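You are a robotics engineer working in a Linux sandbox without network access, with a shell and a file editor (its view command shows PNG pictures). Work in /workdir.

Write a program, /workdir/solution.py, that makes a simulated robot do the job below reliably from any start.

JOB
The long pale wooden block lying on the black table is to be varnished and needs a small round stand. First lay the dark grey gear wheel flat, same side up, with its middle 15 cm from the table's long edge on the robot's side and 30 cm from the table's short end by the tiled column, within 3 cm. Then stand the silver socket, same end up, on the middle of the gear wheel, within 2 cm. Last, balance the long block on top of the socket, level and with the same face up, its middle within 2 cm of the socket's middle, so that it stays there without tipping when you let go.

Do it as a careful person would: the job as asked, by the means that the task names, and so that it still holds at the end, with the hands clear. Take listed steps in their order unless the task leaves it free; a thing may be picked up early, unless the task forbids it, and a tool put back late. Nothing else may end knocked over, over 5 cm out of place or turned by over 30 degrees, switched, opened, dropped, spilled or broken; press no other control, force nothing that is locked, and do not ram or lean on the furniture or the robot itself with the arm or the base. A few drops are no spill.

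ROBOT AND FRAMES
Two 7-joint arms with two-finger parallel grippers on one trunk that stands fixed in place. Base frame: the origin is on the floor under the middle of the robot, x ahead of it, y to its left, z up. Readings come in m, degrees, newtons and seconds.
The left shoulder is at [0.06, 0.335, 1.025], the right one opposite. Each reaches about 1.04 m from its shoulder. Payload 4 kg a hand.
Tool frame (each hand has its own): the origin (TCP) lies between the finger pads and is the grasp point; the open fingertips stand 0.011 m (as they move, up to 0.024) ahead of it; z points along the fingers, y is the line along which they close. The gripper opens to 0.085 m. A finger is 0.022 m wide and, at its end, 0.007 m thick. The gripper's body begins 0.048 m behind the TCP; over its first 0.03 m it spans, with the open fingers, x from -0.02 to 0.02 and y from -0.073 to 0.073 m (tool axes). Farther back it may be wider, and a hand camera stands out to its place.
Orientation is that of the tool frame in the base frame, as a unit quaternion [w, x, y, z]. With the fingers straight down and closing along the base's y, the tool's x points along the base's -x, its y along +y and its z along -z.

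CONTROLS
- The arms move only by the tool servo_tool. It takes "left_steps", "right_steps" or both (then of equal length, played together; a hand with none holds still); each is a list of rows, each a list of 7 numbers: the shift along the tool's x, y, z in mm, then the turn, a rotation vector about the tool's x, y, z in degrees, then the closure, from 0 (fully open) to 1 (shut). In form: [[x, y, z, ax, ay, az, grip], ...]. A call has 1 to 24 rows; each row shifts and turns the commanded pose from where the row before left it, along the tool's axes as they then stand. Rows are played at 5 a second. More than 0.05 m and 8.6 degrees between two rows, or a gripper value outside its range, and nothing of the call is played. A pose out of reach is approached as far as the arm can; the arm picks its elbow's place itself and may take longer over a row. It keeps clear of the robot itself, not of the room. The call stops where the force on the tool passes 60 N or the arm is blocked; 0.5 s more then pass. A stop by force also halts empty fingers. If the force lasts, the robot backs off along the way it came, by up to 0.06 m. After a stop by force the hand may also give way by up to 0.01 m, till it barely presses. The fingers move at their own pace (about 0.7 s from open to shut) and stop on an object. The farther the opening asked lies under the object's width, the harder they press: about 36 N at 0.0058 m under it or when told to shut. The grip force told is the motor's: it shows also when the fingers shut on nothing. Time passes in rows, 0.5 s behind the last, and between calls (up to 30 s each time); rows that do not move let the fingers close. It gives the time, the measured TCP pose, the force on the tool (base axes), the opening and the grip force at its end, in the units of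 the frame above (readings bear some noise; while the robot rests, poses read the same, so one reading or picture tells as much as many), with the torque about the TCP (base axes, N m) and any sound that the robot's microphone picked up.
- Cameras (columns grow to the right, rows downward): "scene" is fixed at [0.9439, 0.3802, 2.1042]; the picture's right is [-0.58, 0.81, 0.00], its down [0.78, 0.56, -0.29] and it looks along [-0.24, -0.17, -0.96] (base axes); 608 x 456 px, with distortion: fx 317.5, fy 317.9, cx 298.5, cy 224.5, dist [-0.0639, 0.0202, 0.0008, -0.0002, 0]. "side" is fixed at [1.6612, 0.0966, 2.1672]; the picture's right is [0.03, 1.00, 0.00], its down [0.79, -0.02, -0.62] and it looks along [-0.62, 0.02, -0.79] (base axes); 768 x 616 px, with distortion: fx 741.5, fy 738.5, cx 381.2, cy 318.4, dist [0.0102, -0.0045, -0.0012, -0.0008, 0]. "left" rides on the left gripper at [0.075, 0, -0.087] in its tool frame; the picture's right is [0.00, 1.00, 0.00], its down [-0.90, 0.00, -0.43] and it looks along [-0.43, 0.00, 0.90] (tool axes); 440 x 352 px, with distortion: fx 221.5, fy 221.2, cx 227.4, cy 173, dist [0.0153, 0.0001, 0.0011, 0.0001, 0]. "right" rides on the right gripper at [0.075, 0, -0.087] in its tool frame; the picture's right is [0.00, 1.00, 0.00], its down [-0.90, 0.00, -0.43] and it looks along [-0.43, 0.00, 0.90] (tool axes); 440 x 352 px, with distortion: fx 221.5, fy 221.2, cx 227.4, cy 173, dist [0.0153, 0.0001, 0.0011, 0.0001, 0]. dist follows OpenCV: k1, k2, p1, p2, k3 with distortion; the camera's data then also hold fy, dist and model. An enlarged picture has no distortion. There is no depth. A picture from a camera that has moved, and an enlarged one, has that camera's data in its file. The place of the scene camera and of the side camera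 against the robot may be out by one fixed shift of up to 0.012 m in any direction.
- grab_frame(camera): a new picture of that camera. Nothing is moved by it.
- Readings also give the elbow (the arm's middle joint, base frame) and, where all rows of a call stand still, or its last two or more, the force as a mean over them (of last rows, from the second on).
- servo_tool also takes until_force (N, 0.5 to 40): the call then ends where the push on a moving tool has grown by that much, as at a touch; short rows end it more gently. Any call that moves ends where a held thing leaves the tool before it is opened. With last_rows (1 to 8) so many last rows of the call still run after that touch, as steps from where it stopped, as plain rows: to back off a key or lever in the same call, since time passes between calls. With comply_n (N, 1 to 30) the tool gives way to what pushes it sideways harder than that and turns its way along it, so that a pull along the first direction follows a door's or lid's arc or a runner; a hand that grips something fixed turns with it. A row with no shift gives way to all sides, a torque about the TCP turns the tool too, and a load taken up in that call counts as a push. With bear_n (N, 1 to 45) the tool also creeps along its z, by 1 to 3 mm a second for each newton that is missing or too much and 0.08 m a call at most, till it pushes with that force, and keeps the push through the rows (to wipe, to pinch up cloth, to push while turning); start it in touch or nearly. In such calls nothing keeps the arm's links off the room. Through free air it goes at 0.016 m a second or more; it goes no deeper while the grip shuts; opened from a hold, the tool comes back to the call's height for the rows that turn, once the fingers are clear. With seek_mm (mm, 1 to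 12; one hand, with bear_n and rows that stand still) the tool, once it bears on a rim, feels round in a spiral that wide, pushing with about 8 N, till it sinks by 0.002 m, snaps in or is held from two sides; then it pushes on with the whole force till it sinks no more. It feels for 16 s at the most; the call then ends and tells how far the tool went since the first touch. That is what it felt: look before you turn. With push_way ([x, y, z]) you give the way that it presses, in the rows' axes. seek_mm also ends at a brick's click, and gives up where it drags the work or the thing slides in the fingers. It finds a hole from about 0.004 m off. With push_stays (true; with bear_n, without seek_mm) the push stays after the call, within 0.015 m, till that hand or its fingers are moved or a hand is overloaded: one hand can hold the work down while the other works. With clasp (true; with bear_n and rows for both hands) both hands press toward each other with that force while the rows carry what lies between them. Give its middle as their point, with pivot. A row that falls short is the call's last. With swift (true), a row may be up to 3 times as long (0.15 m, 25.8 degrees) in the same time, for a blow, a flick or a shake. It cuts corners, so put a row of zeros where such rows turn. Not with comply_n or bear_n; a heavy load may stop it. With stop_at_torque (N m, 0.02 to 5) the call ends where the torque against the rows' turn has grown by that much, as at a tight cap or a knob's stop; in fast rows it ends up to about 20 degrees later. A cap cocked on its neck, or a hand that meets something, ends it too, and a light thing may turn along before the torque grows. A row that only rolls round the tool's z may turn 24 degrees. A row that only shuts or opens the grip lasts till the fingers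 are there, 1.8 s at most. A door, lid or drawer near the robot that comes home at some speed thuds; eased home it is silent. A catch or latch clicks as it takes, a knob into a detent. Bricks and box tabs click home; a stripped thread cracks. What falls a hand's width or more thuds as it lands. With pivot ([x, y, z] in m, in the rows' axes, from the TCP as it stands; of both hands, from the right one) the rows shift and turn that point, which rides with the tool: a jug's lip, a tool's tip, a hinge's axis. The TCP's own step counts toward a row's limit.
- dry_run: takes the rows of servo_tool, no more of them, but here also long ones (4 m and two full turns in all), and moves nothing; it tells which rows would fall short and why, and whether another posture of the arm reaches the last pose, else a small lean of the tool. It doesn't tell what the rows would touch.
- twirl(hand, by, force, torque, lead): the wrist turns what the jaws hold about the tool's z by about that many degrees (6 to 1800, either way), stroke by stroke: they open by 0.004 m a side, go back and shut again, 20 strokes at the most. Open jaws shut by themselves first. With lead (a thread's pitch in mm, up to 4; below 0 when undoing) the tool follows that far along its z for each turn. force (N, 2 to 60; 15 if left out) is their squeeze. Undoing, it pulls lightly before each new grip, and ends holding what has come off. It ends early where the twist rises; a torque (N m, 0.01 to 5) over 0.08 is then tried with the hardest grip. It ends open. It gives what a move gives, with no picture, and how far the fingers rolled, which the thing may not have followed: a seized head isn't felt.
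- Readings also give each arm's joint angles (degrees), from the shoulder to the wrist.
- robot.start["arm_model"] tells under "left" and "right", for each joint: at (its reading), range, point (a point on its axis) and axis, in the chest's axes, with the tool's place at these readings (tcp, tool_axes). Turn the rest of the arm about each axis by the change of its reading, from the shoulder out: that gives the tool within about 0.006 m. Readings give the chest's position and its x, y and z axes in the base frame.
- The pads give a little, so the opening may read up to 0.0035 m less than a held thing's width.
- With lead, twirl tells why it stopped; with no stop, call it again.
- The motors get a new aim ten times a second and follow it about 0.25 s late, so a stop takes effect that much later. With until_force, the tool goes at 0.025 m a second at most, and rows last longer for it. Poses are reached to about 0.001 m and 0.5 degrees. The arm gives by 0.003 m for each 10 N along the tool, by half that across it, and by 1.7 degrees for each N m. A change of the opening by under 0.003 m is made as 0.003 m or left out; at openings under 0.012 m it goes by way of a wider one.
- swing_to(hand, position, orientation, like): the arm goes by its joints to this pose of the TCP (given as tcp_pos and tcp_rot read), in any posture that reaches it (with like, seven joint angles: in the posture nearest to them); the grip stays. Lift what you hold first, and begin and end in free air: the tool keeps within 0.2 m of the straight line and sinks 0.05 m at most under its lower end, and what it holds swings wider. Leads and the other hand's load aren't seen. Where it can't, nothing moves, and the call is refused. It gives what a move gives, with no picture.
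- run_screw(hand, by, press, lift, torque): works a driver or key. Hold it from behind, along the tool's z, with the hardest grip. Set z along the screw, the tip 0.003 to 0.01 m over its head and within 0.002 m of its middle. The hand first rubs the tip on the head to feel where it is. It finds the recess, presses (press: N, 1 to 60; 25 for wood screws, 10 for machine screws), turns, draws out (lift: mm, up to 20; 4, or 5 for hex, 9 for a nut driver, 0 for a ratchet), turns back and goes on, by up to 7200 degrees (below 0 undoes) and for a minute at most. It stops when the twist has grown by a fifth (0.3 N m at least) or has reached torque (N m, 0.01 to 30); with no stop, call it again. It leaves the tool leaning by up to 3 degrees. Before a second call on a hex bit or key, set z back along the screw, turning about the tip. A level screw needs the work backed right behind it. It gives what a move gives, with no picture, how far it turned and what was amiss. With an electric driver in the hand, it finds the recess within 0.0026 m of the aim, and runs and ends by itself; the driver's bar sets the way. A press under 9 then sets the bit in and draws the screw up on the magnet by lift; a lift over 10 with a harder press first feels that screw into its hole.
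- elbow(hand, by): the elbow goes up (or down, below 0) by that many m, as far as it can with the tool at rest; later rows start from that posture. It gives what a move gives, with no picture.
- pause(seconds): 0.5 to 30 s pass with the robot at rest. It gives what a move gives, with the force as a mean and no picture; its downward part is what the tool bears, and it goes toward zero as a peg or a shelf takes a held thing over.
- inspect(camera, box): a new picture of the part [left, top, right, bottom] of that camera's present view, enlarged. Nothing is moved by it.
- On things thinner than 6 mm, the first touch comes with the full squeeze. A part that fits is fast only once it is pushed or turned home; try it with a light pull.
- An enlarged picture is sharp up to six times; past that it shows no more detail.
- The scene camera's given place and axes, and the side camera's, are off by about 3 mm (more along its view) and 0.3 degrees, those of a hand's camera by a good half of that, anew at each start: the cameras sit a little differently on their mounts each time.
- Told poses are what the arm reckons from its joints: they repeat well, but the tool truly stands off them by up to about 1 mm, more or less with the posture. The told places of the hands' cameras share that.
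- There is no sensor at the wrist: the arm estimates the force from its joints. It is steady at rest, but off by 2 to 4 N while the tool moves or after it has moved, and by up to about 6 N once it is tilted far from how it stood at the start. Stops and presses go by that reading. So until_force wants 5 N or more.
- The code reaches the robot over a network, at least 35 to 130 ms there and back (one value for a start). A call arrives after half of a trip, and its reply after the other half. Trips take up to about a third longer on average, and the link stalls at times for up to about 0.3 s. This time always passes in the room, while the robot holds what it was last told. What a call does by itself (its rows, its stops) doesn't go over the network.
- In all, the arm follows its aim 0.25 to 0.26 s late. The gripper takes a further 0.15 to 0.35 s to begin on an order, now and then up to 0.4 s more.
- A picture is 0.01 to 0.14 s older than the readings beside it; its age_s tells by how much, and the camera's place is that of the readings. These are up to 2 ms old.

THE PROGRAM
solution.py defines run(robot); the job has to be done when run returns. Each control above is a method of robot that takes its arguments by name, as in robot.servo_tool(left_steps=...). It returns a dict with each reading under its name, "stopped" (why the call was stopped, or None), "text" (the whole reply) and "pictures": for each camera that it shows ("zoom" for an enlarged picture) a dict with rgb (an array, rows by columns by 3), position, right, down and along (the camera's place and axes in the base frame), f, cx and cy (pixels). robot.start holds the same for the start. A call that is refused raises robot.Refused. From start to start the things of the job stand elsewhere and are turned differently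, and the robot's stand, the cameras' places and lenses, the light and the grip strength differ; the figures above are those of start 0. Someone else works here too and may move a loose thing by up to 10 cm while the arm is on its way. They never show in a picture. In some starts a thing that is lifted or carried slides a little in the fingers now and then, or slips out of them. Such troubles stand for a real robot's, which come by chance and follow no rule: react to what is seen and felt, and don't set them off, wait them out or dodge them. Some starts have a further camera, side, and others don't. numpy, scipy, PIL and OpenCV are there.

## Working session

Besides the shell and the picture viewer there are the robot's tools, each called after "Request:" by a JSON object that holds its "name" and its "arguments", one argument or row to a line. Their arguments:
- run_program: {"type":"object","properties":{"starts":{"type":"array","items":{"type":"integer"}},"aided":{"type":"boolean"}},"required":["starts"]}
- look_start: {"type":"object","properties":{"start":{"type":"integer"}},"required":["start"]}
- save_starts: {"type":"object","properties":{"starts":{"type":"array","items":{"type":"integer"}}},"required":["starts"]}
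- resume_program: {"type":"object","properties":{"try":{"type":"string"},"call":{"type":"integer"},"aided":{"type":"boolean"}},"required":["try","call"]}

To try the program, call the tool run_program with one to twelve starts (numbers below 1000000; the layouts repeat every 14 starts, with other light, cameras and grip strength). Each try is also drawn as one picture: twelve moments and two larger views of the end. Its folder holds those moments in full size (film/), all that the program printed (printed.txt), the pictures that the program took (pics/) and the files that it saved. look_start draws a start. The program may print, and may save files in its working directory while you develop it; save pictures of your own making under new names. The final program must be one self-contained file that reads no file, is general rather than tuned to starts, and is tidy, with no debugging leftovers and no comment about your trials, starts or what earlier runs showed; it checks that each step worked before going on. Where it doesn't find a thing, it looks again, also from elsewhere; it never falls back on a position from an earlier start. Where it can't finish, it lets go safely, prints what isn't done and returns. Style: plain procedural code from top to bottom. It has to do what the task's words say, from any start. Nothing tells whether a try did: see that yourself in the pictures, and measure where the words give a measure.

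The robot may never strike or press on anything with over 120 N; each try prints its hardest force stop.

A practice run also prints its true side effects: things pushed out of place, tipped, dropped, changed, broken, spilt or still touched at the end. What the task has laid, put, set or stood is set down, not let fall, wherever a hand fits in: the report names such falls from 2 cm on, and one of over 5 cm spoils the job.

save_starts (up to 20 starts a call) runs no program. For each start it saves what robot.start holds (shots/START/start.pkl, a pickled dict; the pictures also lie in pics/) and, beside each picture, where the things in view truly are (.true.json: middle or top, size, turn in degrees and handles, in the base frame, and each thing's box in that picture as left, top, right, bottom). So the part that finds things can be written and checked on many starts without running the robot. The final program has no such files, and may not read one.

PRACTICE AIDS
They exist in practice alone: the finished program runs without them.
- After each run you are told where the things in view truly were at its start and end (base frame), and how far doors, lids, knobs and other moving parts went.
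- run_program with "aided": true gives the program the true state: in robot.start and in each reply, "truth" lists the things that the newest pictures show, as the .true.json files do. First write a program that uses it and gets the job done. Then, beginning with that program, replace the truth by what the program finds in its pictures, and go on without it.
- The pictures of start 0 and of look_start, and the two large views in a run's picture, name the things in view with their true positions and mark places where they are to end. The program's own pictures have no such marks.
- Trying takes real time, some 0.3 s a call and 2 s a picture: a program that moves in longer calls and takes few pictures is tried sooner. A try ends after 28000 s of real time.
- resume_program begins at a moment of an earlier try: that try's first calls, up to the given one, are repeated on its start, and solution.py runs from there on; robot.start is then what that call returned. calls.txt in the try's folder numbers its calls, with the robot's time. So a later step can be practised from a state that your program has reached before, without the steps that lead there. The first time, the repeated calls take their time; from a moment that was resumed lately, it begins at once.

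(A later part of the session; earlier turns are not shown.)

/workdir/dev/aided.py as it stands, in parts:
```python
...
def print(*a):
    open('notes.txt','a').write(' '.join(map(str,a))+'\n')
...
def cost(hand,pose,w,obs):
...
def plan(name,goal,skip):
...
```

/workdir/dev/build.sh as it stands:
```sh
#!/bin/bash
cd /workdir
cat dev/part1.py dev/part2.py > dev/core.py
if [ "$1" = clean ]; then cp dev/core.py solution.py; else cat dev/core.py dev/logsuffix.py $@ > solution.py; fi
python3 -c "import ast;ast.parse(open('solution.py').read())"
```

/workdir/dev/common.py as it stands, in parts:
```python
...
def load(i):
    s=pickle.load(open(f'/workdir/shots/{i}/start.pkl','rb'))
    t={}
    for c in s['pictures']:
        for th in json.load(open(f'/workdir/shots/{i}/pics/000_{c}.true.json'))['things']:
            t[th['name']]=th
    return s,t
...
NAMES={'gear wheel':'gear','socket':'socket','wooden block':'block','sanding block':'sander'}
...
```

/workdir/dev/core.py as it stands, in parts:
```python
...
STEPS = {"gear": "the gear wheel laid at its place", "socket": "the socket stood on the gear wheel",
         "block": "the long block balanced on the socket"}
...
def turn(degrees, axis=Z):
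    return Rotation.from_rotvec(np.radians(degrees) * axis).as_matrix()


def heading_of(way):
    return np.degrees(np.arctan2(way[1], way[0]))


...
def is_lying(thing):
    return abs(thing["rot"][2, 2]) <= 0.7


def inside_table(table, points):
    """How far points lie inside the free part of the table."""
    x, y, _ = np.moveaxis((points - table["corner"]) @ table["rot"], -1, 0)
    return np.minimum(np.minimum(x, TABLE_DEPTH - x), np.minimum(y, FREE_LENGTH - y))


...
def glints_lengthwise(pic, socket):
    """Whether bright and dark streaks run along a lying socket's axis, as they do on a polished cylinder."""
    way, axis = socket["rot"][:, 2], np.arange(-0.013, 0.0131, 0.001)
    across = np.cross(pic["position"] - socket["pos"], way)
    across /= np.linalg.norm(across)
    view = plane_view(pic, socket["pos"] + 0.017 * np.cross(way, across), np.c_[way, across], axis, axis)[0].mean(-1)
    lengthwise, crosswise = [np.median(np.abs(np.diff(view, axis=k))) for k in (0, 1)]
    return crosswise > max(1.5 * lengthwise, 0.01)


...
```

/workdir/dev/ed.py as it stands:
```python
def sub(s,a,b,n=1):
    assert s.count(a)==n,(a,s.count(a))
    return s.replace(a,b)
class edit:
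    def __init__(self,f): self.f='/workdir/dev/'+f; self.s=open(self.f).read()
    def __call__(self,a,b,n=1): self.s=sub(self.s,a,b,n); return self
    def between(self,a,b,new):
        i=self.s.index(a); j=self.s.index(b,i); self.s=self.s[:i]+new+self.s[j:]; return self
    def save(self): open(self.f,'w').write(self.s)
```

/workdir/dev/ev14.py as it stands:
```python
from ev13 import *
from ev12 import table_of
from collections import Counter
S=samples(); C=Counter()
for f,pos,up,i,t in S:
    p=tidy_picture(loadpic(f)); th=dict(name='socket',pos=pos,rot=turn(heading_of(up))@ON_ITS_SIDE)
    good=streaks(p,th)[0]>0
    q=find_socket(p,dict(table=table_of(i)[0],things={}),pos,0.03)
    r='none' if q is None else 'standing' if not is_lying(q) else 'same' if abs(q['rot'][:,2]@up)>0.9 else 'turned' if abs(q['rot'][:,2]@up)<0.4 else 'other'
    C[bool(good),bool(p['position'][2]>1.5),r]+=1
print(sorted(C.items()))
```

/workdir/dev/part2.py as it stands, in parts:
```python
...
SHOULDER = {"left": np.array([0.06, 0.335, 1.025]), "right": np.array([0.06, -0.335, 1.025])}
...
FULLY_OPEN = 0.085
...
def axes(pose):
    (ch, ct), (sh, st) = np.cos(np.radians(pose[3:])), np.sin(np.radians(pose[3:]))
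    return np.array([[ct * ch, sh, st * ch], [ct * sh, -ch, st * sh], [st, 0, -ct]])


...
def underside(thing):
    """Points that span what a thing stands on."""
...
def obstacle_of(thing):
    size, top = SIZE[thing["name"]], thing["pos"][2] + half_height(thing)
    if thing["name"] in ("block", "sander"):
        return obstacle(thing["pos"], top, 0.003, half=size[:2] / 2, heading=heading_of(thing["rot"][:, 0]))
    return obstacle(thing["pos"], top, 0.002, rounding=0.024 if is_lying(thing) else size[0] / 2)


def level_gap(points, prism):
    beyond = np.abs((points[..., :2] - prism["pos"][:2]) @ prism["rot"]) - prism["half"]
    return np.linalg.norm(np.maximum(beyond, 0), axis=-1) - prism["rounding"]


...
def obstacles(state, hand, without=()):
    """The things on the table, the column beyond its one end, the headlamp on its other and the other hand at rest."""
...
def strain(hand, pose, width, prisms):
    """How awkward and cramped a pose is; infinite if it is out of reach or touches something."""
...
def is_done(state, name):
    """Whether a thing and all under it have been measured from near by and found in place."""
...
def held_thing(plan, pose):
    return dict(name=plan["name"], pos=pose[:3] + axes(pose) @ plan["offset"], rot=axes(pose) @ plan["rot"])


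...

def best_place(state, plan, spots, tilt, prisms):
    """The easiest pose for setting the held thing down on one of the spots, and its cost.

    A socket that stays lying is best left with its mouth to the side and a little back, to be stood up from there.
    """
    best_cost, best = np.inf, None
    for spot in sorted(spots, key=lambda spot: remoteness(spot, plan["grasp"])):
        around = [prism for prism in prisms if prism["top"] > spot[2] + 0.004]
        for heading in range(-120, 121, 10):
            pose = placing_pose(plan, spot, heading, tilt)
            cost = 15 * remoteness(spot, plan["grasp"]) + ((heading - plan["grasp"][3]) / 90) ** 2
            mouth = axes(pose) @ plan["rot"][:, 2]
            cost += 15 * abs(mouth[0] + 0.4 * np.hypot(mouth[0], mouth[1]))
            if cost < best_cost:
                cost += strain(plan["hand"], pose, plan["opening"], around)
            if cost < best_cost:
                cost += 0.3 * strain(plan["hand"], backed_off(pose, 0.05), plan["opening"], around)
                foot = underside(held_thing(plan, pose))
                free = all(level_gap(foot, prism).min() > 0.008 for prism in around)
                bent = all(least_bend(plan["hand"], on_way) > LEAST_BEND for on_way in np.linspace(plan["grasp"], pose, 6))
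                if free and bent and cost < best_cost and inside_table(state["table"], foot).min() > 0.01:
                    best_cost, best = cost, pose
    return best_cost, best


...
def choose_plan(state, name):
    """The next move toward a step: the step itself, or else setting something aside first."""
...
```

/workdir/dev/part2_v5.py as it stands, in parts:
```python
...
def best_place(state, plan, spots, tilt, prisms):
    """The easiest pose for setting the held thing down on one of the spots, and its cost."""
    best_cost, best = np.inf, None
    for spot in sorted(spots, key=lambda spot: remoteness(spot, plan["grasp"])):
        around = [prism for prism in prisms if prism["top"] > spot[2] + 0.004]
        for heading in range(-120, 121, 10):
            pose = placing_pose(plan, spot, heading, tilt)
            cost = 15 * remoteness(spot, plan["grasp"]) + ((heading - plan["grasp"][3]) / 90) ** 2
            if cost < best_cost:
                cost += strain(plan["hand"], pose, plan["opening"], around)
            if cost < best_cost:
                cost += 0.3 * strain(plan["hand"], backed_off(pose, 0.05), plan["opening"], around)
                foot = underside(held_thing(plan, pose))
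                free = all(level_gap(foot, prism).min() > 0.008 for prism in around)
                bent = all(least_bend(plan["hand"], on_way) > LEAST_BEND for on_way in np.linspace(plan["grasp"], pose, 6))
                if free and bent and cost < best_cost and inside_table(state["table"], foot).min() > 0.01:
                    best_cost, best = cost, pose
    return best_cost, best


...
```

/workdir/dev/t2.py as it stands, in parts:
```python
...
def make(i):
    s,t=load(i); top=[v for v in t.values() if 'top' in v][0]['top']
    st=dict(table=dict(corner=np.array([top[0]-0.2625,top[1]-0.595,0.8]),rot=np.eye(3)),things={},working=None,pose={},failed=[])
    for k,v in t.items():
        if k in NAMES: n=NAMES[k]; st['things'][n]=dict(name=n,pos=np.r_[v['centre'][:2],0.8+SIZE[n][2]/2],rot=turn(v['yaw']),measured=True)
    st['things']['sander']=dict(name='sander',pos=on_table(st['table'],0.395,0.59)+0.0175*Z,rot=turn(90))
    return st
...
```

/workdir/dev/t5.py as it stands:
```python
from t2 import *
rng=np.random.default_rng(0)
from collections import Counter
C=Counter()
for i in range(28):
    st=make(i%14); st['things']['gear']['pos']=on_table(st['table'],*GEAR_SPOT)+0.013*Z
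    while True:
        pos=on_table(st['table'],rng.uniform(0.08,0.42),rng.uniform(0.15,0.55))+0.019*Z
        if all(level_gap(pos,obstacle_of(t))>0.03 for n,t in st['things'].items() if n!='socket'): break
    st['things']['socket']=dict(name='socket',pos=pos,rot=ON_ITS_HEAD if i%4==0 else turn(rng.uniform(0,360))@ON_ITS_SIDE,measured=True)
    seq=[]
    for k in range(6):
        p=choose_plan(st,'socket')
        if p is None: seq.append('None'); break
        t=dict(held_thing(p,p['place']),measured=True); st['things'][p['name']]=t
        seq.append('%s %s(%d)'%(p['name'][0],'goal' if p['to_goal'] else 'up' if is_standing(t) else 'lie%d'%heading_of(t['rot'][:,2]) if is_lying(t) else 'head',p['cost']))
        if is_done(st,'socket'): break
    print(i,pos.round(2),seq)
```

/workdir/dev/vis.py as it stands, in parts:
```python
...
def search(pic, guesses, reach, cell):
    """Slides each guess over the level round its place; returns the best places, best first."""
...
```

```bash
cd /workdir/dev && cat > /tmp/e.py <<'E'
import sys; sys.path.insert(0,'/workdir/dev')
from ed import *
e=edit('part2.py')
e('''def best_place(''','''def strain_to_stand_up(state, thing):
    """How awkward it would be to take a thing that is left lying so that a quarter turn stands it up."""
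    if not is_lying(thing):
        return 0.0
    grasp = np.r_[thing["pos"] + 0.012 * Z, heading_of(thing["rot"][:, 2]), -20]
    return min(strain(hand, grasp, FULLY_OPEN, obstacles(state, hand, (thing["name"],))) for hand in SHOULDER)


def best_place(''')
e('''and its cost.

    A socket that stays lying is best left with its mouth to the side and a little back, to be stood up from there.
    """''','''and its cost."""''')
e('''            mouth = axes(pose) @ plan["rot"][:, 2]
            cost += 15 * abs(mouth[0] + 0.4 * np.hypot(mouth[0], mouth[1]))
''','')
e('''                foot = underside(held_thing(plan, pose))
                free =''','''                cost += min(strain_to_stand_up(state, held_thing(plan, pose)), 30)
                foot = underside(held_thing(plan, pose))
                free =''')
e.save()
E
python3 /tmp/e.py && ./build.sh && time timeout 570 python3 t5.py
```

```text
0 [ 0.83 -0.17  0.82] ['s lie70(23)', 's up(16)', 's goal(6)']
1 [ 0.58 -0.27  0.82] ['s lie-10(65)', 's up(14)', 's goal(10)']
2 [ 0.93 -0.04  0.82] ['s up(39)', 's goal(3)']
3 [0.8  0.09 0.82] ['s lie-40(74)', 's up(16)', 's goal(10)']
4 [0.67 0.02 0.82] ['s lie0(24)', 's up(14)', 's goal(5)']
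5 [ 0.8  -0.11  0.82] ['s up(22)', 's goal(3)']
6 [ 0.57 -0.18  0.82] ['s lie120(69)', 's up(20)', 's goal(10)']
7 [ 0.79 -0.03  0.82] ['s up(41)', 's goal(8)']
8 [0.8  0.03 0.82] ['s lie70(22)', 's up(16)', 's goal(10)']
9 [ 0.85 -0.07  0.82] ['s lie70(69)', 's up(16)', 's goal(10)']
10 [ 0.81 -0.07  0.82] ['s up(18)', 's goal(3)']
11 [ 0.88 -0.14  0.82] ['s up(36)', 's goal(2)']
12 [0.62 0.16 0.82] ['s lie50(29)', 's up(21)', 's goal(2)']
13 [ 0.92 -0.24  0.82] ['s lie-130(80)', 's up(19)', 's goal(5)']
14 [0.64 0.05 0.82] ['s up(17)', 's goal(7)']
15 [ 0.84 -0.19  0.82] ['s lie29(68)', 's up(14)', 's goal(8)']
16 [ 0.75 -0.2   0.82] ['s lie150(35)', 's up(20)', 's goal(4)']
17 [ 0.65 -0.05  0.82] ['s up(17)', 's goal(6)']
18 [ 0.84 -0.25  0.82] ['s lie29(68)', 's up(16)', 's goal(8)']
19 [ 0.74 -0.19  0.82] ['s lie-150(68)', 's up(18)', 's goal(6)']
20 [ 0.88 -0.05  0.82] ['s lie100(25)', 's up(17)', 's goal(10)']
21 [ 0.89 -0.08  0.82] ['s up(24)', 's goal(2)']
22 [0.78 0.17 0.82] ['s lie-10(66)', 's up(14)', 's goal(7)']
23 [0.77 0.07 0.82] ['s lie-100(75)', 's up(16)', 's goal(2)']
24 [0.74 0.03 0.82] ['s lie70(21)', 's up(16)', 's goal(8)']
25 [0.6  0.01 0.82] ['s up(20)', 's goal(2)']
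26 [ 0.84 -0.07  0.82] ['s lie-70(76)', 's up(16)', 's goal(9)']
27 [ 0.92 -0.    0.82] ['s up(31)', 's goal(3)']
real	1m45.793s
user	1m45.151s
sys	0m0.173s
```

```bash
cd /workdir/dev && cat > t7.py <<'E'
from t2 import *
from multiprocessing import Pool
def trial(k):
    rng=np.random.default_rng(k); i=k%14; st=make(i); name=list(STEPS)[(k//14)%3]
    done=[]
    for n in STEPS:
        if n==name:
            for _ in range(200):
                t=dict(st['things'][n]); t['pos']=t['pos']+turn(rng.uniform(0,360))@X*rng.uniform(0.05,0.1)
                f=underside(t)
                if inside_table(st['table'],f).min()>0.0 and all(level_gap(f,obstacle_of(o)).min()>0.015 for m,o in st['things'].items() if m!=n): break
            st['things'][n]=t
        for r in range(5):
            p=choose_plan(st,n)
            if p is None: return 'FAIL layout %d moved %s to %s: no plan for %s at %s after %s'%(i,name,t['pos'].round(3),n,st['things'][n]['pos'].round(3),done)
            st['things'][p['name']]=dict(held_thing(p,p['place']),measured=True); done.append(p['name'][0]+('' if p['to_goal'] else '*'))
            if is_done(st,n): break
        else: return 'LOOP layout %d moved %s to %s %s'%(i,name,t['pos'].round(3),done)
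    return None if len(done)==3 else 'extra layout %d moved %s to %s %s'%(i,name,t['pos'].round(3),done)
if __name__=='__main__':
    with Pool(2) as pool: res=pool.map(trial,range(336))
    for r in res:
        if r: print(r)
    print(sum(r is None for r in res),len(res))
E
timeout 570 python3 t7.py
```

```text
FAIL layout 4 moved socket to [ 1.033 -0.061  0.819]: no plan for socket at [ 1.033 -0.061  0.819] after ['g']
FAIL layout 9 moved socket to [1.026 0.053 0.819]: no plan for socket at [1.026 0.053 0.819] after ['g']
FAIL layout 4 moved socket to [1.024 0.065 0.819]: no plan for socket at [1.024 0.065 0.819] after ['g']
extra layout 9 moved socket to [1.008 0.062 0.819] ['g', 's*', 's', 'b']
extra layout 9 moved socket to [1.009 0.072 0.819] ['g', 's*', 's', 'b']
extra layout 9 moved socket to [1.018 0.075 0.819] ['g', 's*', 's', 'b']
FAIL layout 9 moved socket to [ 1.033 -0.01   0.819]: no plan for socket at [ 1.033 -0.01   0.819] after ['g']
FAIL layout 9 moved socket to [1.008 0.007 0.819]: no plan for socket at [1.008 0.007 0.819] after ['g']
328 336
```

```bash
cd /workdir/dev && cat > moves.py <<'E'
"""where things were first picked up, against their start places"""
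import glob,re,numpy as np
from common import load,NAMES
for R in sorted(glob.glob('/workdir/runs/01[0348]_*')+glob.glob('/workdir/runs/02*')):
    i=int(R.split('start')[1]); t={NAMES[k]:np.array(v['centre']) for k,v in load(i%14)[1].items() if k in NAMES}
    seen={}; done=set()
    try: L=open(R+'/notes.txt')
    except: continue
    for l in L:
        m=re.search(r'find_(\w+)\(.*= \w+\(\[(.*?)\]',l)
        if m: seen[m.group(1)]=np.array(m.group(2).split(),float)
        m=re.search(r'< pick_up\(\) = plan\(\w+ (\w+)',l)
        if m and m.group(1) not in done:
            n=m.group(1); done.add(n)
            if n in seen and np.hypot(*(seen[n]-t[n])[:2])>0.02: print(R[14:],i%14,n,t[n][:2],(seen[n]-t[n])[:2].round(3))
E
python3 moves.py | awk '!s[$2 $3 $4 $5 substr($1,5)]++'
```

```text
013_start112 0 gear [ 0.594 -0.307] [0.053 0.049]
013_start113 1 gear [ 0.925 -0.289] [0.016 0.097]
013_start118 6 block [0.646 0.212] [ 0.027 -0.047]
013_start119 7 gear [ 0.635 -0.345] [ 0.097 -0.017]
013_start120 8 socket [ 0.99  -0.042] [-0.031  0.042]
013_start123 11 gear [ 0.545 -0.17 ] [0.004 0.071]
014_start126 0 gear [ 0.594 -0.307] [ 0.015 -0.054]
014_start128 2 gear [ 0.902 -0.229] [-0.078  0.006]
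014_start129 3 gear [ 0.834 -0.059] [-0.058  0.022]
014_start130 4 gear [ 0.87  -0.444] [-0.05   0.029]
014_start131 5 socket [ 0.87  -0.036] [0.004 0.065]
018_start138 12 gear [ 0.886 -0.125] [-0.09   0.042]
018_start140 0 gear [ 0.594 -0.307] [0.033 0.072]
020_start143 3 gear [ 0.834 -0.059] [0.012 0.067]
020_start150 10 socket [ 0.629 -0.232] [ 0.01  -0.056]
022_start135 9 gear [ 0.911 -0.222] [0.006 0.094]
022_start141 1 gear [ 0.925 -0.289] [0.022 0.048]
```

```bash
cd /workdir && dev/build.sh dev/exp5.py && (cd dev && timeout 400 python3 ev11.py 2>&1 | grep "MISS\|FALSE\|False")
```

```text
MISS 6 look socket socket /workdir/runs/004_start6/pics/099_right.png
FALSE 8 tile socket [-454.42   44.24    0.  ] 0.0 0.48830938 0.6284212511639262 0.0 /workdir/runs/004_start8/pics/013_zoom.png
('socket', 'look socket', False) 1 min [0.54 0.75 0.  ] max [0.74 0.02 0.   0.42]
('socket', 'placed socket', False) 1 min [0.55 0.84 0.  ] max [0.44 1.47 0.   0.37]
```

Request:
{"name": "run_program", "arguments": {
  "starts": [128,131,141,138,132,130]
}}

```text
start 128: the program ran to its end; ended at 226 s after 144 calls; force stops 0; side effects: none; picture: runs/023_start128/film.png
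truly, at the start (base frame, m): gear wheel middle [0.902, -0.229, 0.811], turned -15.0 degrees; far black table top top [0.798, 0.165, 0.8], turned 0.0 degrees; socket middle [0.803, 0.097, 0.819], turned 46.0 degrees; wooden block middle [0.625, 0.215, 0.825], turned 88.0 degrees
truly, at the end (base frame, m): gear wheel middle [0.685, -0.126, 0.811], turned -45.0 degrees; far black table top top [0.798, 0.165, 0.8], turned 0.0 degrees; socket middle [0.684, -0.126, 0.845], turned 84.0 degrees; wooden block middle [0.685, -0.124, 0.889], turned 30.0 degrees
Done: the gear wheel laid at its place
Done: the socket stood on the gear wheel
Done: the long block balanced on the socket

start 131: the program ran to its end; ended at 367 s after 241 calls; force stops 0; side effects: none; picture: runs/023_start131/film.png
truly, at the start (base frame, m): gear wheel middle [0.7, -0.01, 0.811], turned -93.0 degrees; far black table top top [0.797, 0.215, 0.8], turned 0.0 degrees; socket middle [0.87, -0.036, 0.819], turned -140.0 degrees; wooden block middle [0.563, 0.202, 0.825], turned 88.0 degrees
truly, at the end (base frame, m): gear wheel middle [0.684, -0.065, 0.811], turned -93.0 degrees; far black table top top [0.797, 0.215, 0.8], turned 0.0 degrees; socket middle [0.683, -0.066, 0.845], turned 59.0 degrees; wooden block middle [0.685, -0.064, 0.889], turned 40.0 degrees
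Done: the gear wheel laid at its place
Done: the socket stood on the gear wheel
Done: the long block balanced on the socket

start 141: the program ran to its end; ended at 236 s after 154 calls; force stops 0; side effects: none; picture: runs/023_start141/film.png
truly, at the start (base frame, m): gear wheel middle [0.925, -0.289, 0.811], turned -4.0 degrees; far black table top top [0.747, 0.165, 0.8], turned 0.0 degrees; socket middle [0.618, -0.221, 0.819], turned -142.0 degrees; wooden block middle [0.624, 0.19, 0.825], turned 88.0 degrees
truly, at the end (base frame, m): gear wheel middle [0.636, -0.125, 0.811], turned -34.0 degrees; far black table top top [0.747, 0.165, 0.8], turned 0.0 degrees; socket middle [0.636, -0.127, 0.845], turned 46.0 degrees; wooden block middle [0.637, -0.125, 0.889], turned 140.0 degrees
Done: the gear wheel laid at its place
Done: the socket stood on the gear wheel
Done: the long block balanced on the socket

start 138: the program ran to its end; ended at 331 s after 213 calls; force stops 0; side effects: none; picture: runs/023_start138/film.png
truly, at the start (base frame, m): gear wheel middle [0.886, -0.125, 0.811], turned -76.0 degrees; far black table top top [0.697, 0.365, 0.8], turned 0.0 degrees; socket middle [0.862, -0.01, 0.819], turned -156.0 degrees; wooden block middle [0.701, 0.207, 0.825], turned 88.0 degrees
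truly, at the end (base frame, m): gear wheel middle [0.591, 0.073, 0.811], turned -56.0 degrees; far black table top top [0.697, 0.365, 0.8], turned 0.0 degrees; socket middle [0.591, 0.073, 0.845], turned 176.0 degrees; wooden block middle [0.591, 0.072, 0.889], turned 130.0 degrees
Done: the gear wheel laid at its place
Done: the socket stood on the gear wheel
Done: the long block balanced on the socket

start 132: the program ran to its end; ended at 304 s after 194 calls; force stops 0; side effects: none; picture: runs/023_start132/film.png
truly, at the start (base frame, m): gear wheel middle [0.751, 0.001, 0.811], turned 22.0 degrees; far black table top top [0.747, 0.215, 0.8], turned 0.0 degrees; socket middle [0.962, -0.112, 0.819], turned 34.0 degrees; wooden block middle [0.646, 0.212, 0.825], turned 88.0 degrees
truly, at the end (base frame, m): gear wheel middle [0.638, -0.078, 0.811], turned 23.0 degrees; far black table top top [0.747, 0.215, 0.8], turned 0.0 degrees; socket middle [0.638, -0.076, 0.845], turned -77.0 degrees; wooden block middle [0.638, -0.075, 0.889], turned 140.0 degrees
Done: the gear wheel laid at its place
Done: the socket stood on the gear wheel
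Done: the long block balanced on the socket

start 130: the program ran to its end; ended at 300 s after 198 calls; force stops 0; side effects: none; picture: runs/023_start130/film.png
truly, at the start (base frame, m): gear wheel middle [0.87, -0.444, 0.811], turned 177.0 degrees; far black table top top [0.797, 0.115, 0.8], turned 0.0 degrees; socket middle [0.982, -0.002, 0.819], turned 69.0 degrees; wooden block middle [0.588, -0.013, 0.825], turned 88.0 degrees
truly, at the end (base frame, m): gear wheel middle [0.688, -0.178, 0.811], turned 167.0 degrees; far black table top top [0.797, 0.115, 0.8], turned 0.0 degrees; socket middle [0.688, -0.179, 0.845], turned 81.0 degrees; wooden block middle [0.688, -0.18, 0.889], turned 40.0 degrees
Done: the gear wheel laid at its place
Done: the socket stood on the gear wheel
Done: the long block balanced on the socket
```

```bash
cd /workdir/dev && cat > /tmp/e.py <<'E'
import sys; sys.path.insert(0,'/workdir/dev')
from ed import *
e=edit('part1.py')
e('''    lengthwise, crosswise = [np.median(np.abs(np.diff(view, axis=k))) for k in (0, 1)]
    return crosswise > max(1.5 * lengthwise, 0.01)
''','''    lengthwise, crosswise = [np.median(np.abs(np.diff(view, axis=k))) for k in (0, 1)]
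    return crosswise > 1.5 * lengthwise and np.ptp(np.percentile(view, [5, 95])) > 0.45
''')
e.save()
E
python3 /tmp/e.py && ./build.sh && python3 ev14.py && timeout 400 python3 ev11.py 2>&1 | grep "MISS\|FALSE\|False"; cp part1.py part1_v6.py; cp part2.py part2_v6.py; python3 -m pyflakes core.py 2>&1 | head
```

```text
[((False, False, 'turned'), 37), ((False, True, 'none'), 1), ((False, True, 'turned'), 6), ((True, False, 'none'), 2), ((True, False, 'same'), 111), ((True, False, 'standing'), 1), ((True, True, 'none'), 2), ((True, True, 'same'), 23), ((True, True, 'standing'), 1)]
MISS 6 look socket socket /workdir/runs/004_start6/pics/099_right.png
('socket', 'look socket', False) 1 min [0.54 0.75 0.  ] max [0.74 0.02 0.   0.44]
('socket', 'placed socket', False) 1 min [0.55 0.84 0.  ] max [0.44 1.47 0.   0.48]
python3.13: No module named pyflakes
```

Request:
{"name": "run_program", "arguments": {
  "starts": [155,156,157,158,159,160,161,162,163,164,165,166]
}}

```text
start 155: the program ran to its end; ended at 164 s after 104 calls; force stops 0; side effects: none; picture: runs/024_start155/film.png
truly, at the start (base frame, m): gear wheel middle [0.925, -0.289, 0.811], turned -4.0 degrees; far black table top top [0.747, 0.165, 0.8], turned 0.0 degrees; socket middle [0.618, -0.221, 0.819], turned -142.0 degrees; wooden block middle [0.624, 0.19, 0.825], turned 88.0 degrees
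truly, at the end (base frame, m): gear wheel middle [0.637, -0.126, 0.811], turned -35.0 degrees; far black table top top [0.747, 0.165, 0.8], turned 0.0 degrees; socket middle [0.637, -0.127, 0.845], turned -158.0 degrees; wooden block middle [0.637, -0.127, 0.889], turned 140.0 degrees
Done: the gear wheel laid at its place
Done: the socket stood on the gear wheel
Done: the long block balanced on the socket

start 156: the program ran to its end; ended at 151 s after 100 calls; force stops 0; side effects: none; picture: runs/024_start156/film.png
truly, at the start (base frame, m): gear wheel middle [0.902, -0.229, 0.811], turned -15.0 degrees; far black table top top [0.797, 0.165, 0.8], turned 0.0 degrees; socket middle [0.803, 0.097, 0.819], turned 46.0 degrees; wooden block middle [0.625, 0.215, 0.825], turned 88.0 degrees
truly, at the end (base frame, m): gear wheel middle [0.685, -0.126, 0.811], turned -45.0 degrees; far black table top top [0.797, 0.165, 0.8], turned 0.0 degrees; socket middle [0.685, -0.126, 0.845], turned 36.0 degrees; wooden block middle [0.687, -0.126, 0.889], turned 40.0 degrees
Done: the gear wheel laid at its place
Done: the socket stood on the gear wheel
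Done: the long block balanced on the socket

start 157: the program ran to its end; ended at 158 s after 108 calls; force stops 0; side effects: none; picture: runs/024_start157/film.png
truly, at the start (base frame, m): gear wheel middle [0.834, -0.059, 0.811], turned -41.0 degrees; far black table top top [0.797, 0.165, 0.8], turned 0.0 degrees; socket middle [0.801, 0.059, 0.819], turned 146.0 degrees; wooden block middle [0.661, 0.167, 0.825], turned 88.0 degrees
truly, at the end (base frame, m): gear wheel middle [0.688, -0.126, 0.811], turned -80.0 degrees; far black table top top [0.797, 0.165, 0.8], turned 0.0 degrees; socket middle [0.689, -0.128, 0.845], turned 136.0 degrees; wooden block middle [0.69, -0.128, 0.889], turned 140.0 degrees
Done: the gear wheel laid at its place
Done: the socket stood on the gear wheel
Done: the long block balanced on the socket

start 158: the program ran to its end; ended at 166 s after 110 calls; force stops 0; side effects: none; picture: runs/024_start158/film.png
truly, at the start (base frame, m): gear wheel middle [0.87, -0.444, 0.811], turned 177.0 degrees; far black table top top [0.798, 0.115, 0.8], turned 0.0 degrees; socket middle [0.982, -0.002, 0.819], turned 69.0 degrees; wooden block middle [0.588, -0.013, 0.825], turned 88.0 degrees
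truly, at the end (base frame, m): gear wheel middle [0.688, -0.178, 0.811], turned 167.0 degrees; far black table top top [0.798, 0.115, 0.8], turned 0.0 degrees; socket middle [0.687, -0.18, 0.845], turned 19.0 degrees; wooden block middle [0.686, -0.179, 0.889], turned 40.0 degrees
Done: the gear wheel laid at its place
Done: the socket stood on the gear wheel
Done: the long block balanced on the socket

start 159: the program ran to its end; ended at 153 s after 110 calls; force stops 0; side effects: none; picture: runs/024_start159/film.png
truly, at the start (base frame, m): gear wheel middle [0.7, -0.01, 0.811], turned -93.0 degrees; far black table top top [0.797, 0.215, 0.8], turned 0.0 degrees; socket middle [0.87, -0.036, 0.819], turned -140.0 degrees; wooden block middle [0.563, 0.202, 0.825], turned 88.0 degrees
truly, at the end (base frame, m): gear wheel middle [0.687, -0.076, 0.811], turned -85.0 degrees; far black table top top [0.797, 0.215, 0.8], turned 0.0 degrees; socket middle [0.687, -0.075, 0.845], turned -170.0 degrees; wooden block middle [0.687, -0.074, 0.889], turned 41.0 degrees
Done: the gear wheel laid at its place
Done: the socket stood on the gear wheel
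Done: the long block balanced on the socket

start 160: the program ran to its end; ended at 154 s after 101 calls; force stops 0; side effects: none; picture: runs/024_start160/film.png
truly, at the start (base frame, m): gear wheel middle [0.751, 0.001, 0.811], turned 22.0 degrees; far black table top top [0.748, 0.215, 0.8], turned 0.0 degrees; socket middle [0.962, -0.112, 0.819], turned 34.0 degrees; wooden block middle [0.646, 0.212, 0.825], turned 88.0 degrees; sanding block middle [0.88, 0.21, 0.817], turned 90.0 degrees
truly, at the end (base frame, m): gear wheel middle [0.649, -0.084, 0.811], turned 23.0 degrees; far black table top top [0.748, 0.215, 0.8], turned 0.0 degrees; socket middle [0.65, -0.086, 0.845], turned -7.0 degrees; wooden block middle [0.645, -0.083, 0.889], turned 140.0 degrees
Done: the gear wheel laid at its place
Done: the socket stood on the gear wheel
Done: the long block balanced on the socket

start 161: the program ran to its end; ended at 146 s after 106 calls; force stops 0; side effects: none; picture: runs/024_start161/film.png
truly, at the start (base frame, m): gear wheel middle [0.635, -0.345, 0.811], turned 55.0 degrees; far black table top top [0.747, 0.165, 0.8], turned 0.0 degrees; socket middle [0.785, -0.134, 0.819], turned 76.0 degrees; wooden block middle [0.662, 0.099, 0.825], turned 88.0 degrees
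truly, at the end (base frame, m): gear wheel middle [0.635, -0.127, 0.811], turned 86.0 degrees; far black table top top [0.747, 0.165, 0.8], turned 0.0 degrees; socket middle [0.634, -0.126, 0.845], turned 72.0 degrees; wooden block middle [0.635, -0.126, 0.889], turned 140.0 degrees
Done: the gear wheel laid at its place
Done: the socket stood on the gear wheel
Done: the long block balanced on the socket

start 162: the program ran to its end; ended at 157 s after 111 calls; force stops 0; side effects: none; picture: runs/024_start162/film.png
truly, at the start (base frame, m): gear wheel middle [0.757, -0.223, 0.811], turned -87.0 degrees; far black table top top [0.748, 0.215, 0.8], turned 0.0 degrees; socket middle [0.99, -0.042, 0.819], turned -28.0 degrees; wooden block middle [0.542, 0.104, 0.825], turned 88.0 degrees
truly, at the end (base frame, m): gear wheel middle [0.638, -0.077, 0.811], turned -66.0 degrees; far black table top top [0.748, 0.215, 0.8], turned 0.0 degrees; socket middle [0.638, -0.076, 0.845], turned -71.0 degrees; wooden block middle [0.639, -0.077, 0.889], turned 50.0 degrees
Done: the gear wheel laid at its place
Done: the socket stood on the gear wheel
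Done: the long block balanced on the socket

start 163: the program ran to its end; ended at 154 s after 100 calls; force stops 0; side effects: none; picture: runs/024_start163/film.png
truly, at the start (base frame, m): gear wheel middle [0.911, -0.222, 0.811], turned 16.0 degrees; far black table top top [0.797, 0.215, 0.8], turned 0.0 degrees; socket middle [0.953, 0.031, 0.819], turned 157.0 degrees; wooden block middle [0.736, 0.237, 0.825], turned 88.0 degrees
truly, at the end (base frame, m): gear wheel middle [0.686, -0.075, 0.811], turned -4.0 degrees; far black table top top [0.797, 0.215, 0.8], turned 0.0 degrees; socket middle [0.689, -0.075, 0.845], turned -172.0 degrees; wooden block middle [0.696, -0.079, 0.889], turned 137.0 degrees
Done: the gear wheel laid at its place
Done: the socket stood on the gear wheel
Done: the long block balanced on the socket

start 164: the program ran to its end; ended at 192 s after 127 calls; force stops 0; side effects: none; picture: runs/024_start164/film.png
truly, at the start (base frame, m): gear wheel middle [0.94, -0.314, 0.811], turned 33.0 degrees; far black table top top [0.747, 0.165, 0.8], turned 0.0 degrees; socket middle [0.629, -0.232, 0.819], turned -139.0 degrees; wooden block middle [0.528, 0.034, 0.825], turned 88.0 degrees
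truly, at the end (base frame, m): gear wheel middle [0.637, -0.125, 0.811], turned 5.0 degrees; far black table top top [0.747, 0.165, 0.8], turned 0.0 degrees; socket middle [0.636, -0.126, 0.845], turned 173.0 degrees; wooden block middle [0.636, -0.125, 0.889], turned 50.0 degrees
Done: the gear wheel laid at its place
Done: the socket stood on the gear wheel
Done: the long block balanced on the socket

start 165: the program ran to its end; ended at 162 s after 113 calls; force stops 0; side effects: none; picture: runs/024_start165/film.png
truly, at the start (base frame, m): gear wheel middle [0.545, -0.17, 0.811], turned -155.0 degrees; far black table top top [0.747, 0.165, 0.8], turned 0.0 degrees; socket middle [0.755, -0.093, 0.819], turned 120.0 degrees; wooden block middle [0.763, 0.121, 0.825], turned 88.0 degrees
truly, at the end (base frame, m): gear wheel middle [0.639, -0.126, 0.811], turned -151.0 degrees; far black table top top [0.747, 0.165, 0.8], turned 0.0 degrees; socket middle [0.639, -0.126, 0.845], turned 103.0 degrees; wooden block middle [0.639, -0.125, 0.889], turned 130.0 degrees
Done: the gear wheel laid at its place
Done: the socket stood on the gear wheel
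Done: the long block balanced on the socket

start 166: the program ran to its end; ended at 176 s after 109 calls; force stops 0; side effects: none; picture: runs/024_start166/film.png
truly, at the start (base frame, m): gear wheel middle [0.886, -0.125, 0.811], turned -76.0 degrees; far black table top top [0.697, 0.365, 0.8], turned 0.0 degrees; socket middle [0.862, -0.01, 0.819], turned -156.0 degrees; wooden block middle [0.701, 0.207, 0.825], turned 88.0 degrees
truly, at the end (base frame, m): gear wheel middle [0.588, 0.075, 0.811], turned -56.0 degrees; far black table top top [0.697, 0.365, 0.8], turned 0.0 degrees; socket middle [0.588, 0.075, 0.845], turned 154.0 degrees; wooden block middle [0.588, 0.076, 0.889], turned 129.0 degrees
Done: the gear wheel laid at its place
Done: the socket stood on the gear wheel
Done: the long block balanced on the socket
```

```bash
cd /workdir && ls && ls dev && cat dev/build.sh && python3 dev/chk.py 024 | cut -c1-220 | head -60
```

```text
dev
pics
runs
shots
solution.py
start0
aided.py
build.sh
chk.py
col.py
common.py
core.py
ed.py
ev1.py
ev10.py
ev11.py
ev12.py
ev13.py
ev14.py
ev15.py
ev16.py
ev17.py
ev2.py
ev3.py
ev4.py
ev5.py
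ev6.py
ev7.py
ev8.py
ev9.py
exp1.py
exp2.py
exp3.py
exp4.py
exp5.py
jext.py
jstart.py
lay.py
logsuffix.py
mont.py
moves.py
o1.py
o2.py
o3.py
out
part1.py
part1_v1.py
part1_v2.py
part1_v3.py
part1_v5.py
part1_v6.py
part2.py
part2_v1.py
part2_v2.py
part2_v3.py
part2_v4.py
part2_v5.py
part2_v6.py
psi.py
t1.py
t2.py
t3.py
t4.py
t5.py
t6.py
t7.py
t_lost.py
tab.py
tile.py
tip1.py
tip2.py
tip3.py
tip4.py
tip5.py
vis.py
#!/bin/bash
cd /workdir
cat dev/part1.py dev/part2.py > dev/core.py
if [ "$1" = clean ]; then cp dev/core.py solution.py; else cat dev/core.py dev/logsuffix.py $@ > solution.py; fi
python3 -c "import ast;ast.parse(open('solution.py').read())"
024_start155 right gear |right socket |left block 
024_start156 right gear |left socket |right block 
024_start157 40.9 close_in!|right gear |left socket |left block 
024_start158 right gear |left socket |126.7 close_in!|right block 
024_start159 right gear |39.6 SLIP|43.7 set_down!|44.5 SLIP|right gear |right socket |right block 
024_start160 left gear |40.5 SLIP|45.4 set_down!|46.2 SLIP|59.3 pick_up!|right socket |left block 
024_start161 42.1 close_in!|right gear |right socket |left block 
024_start162 43.0 close_in!|right gear |right socket |right block 
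024_start163 right gear |left socket |left block 
024_start164 right gear |right socket |100.5 SLIP|103.4 set_down!|right socket |right block 
024_start165 right gear |44.7 SLIP|47.2 set_down!|47.2 SLIP|right gear |right socket |left block 
024_start166 right gear |left socket |left block 
```

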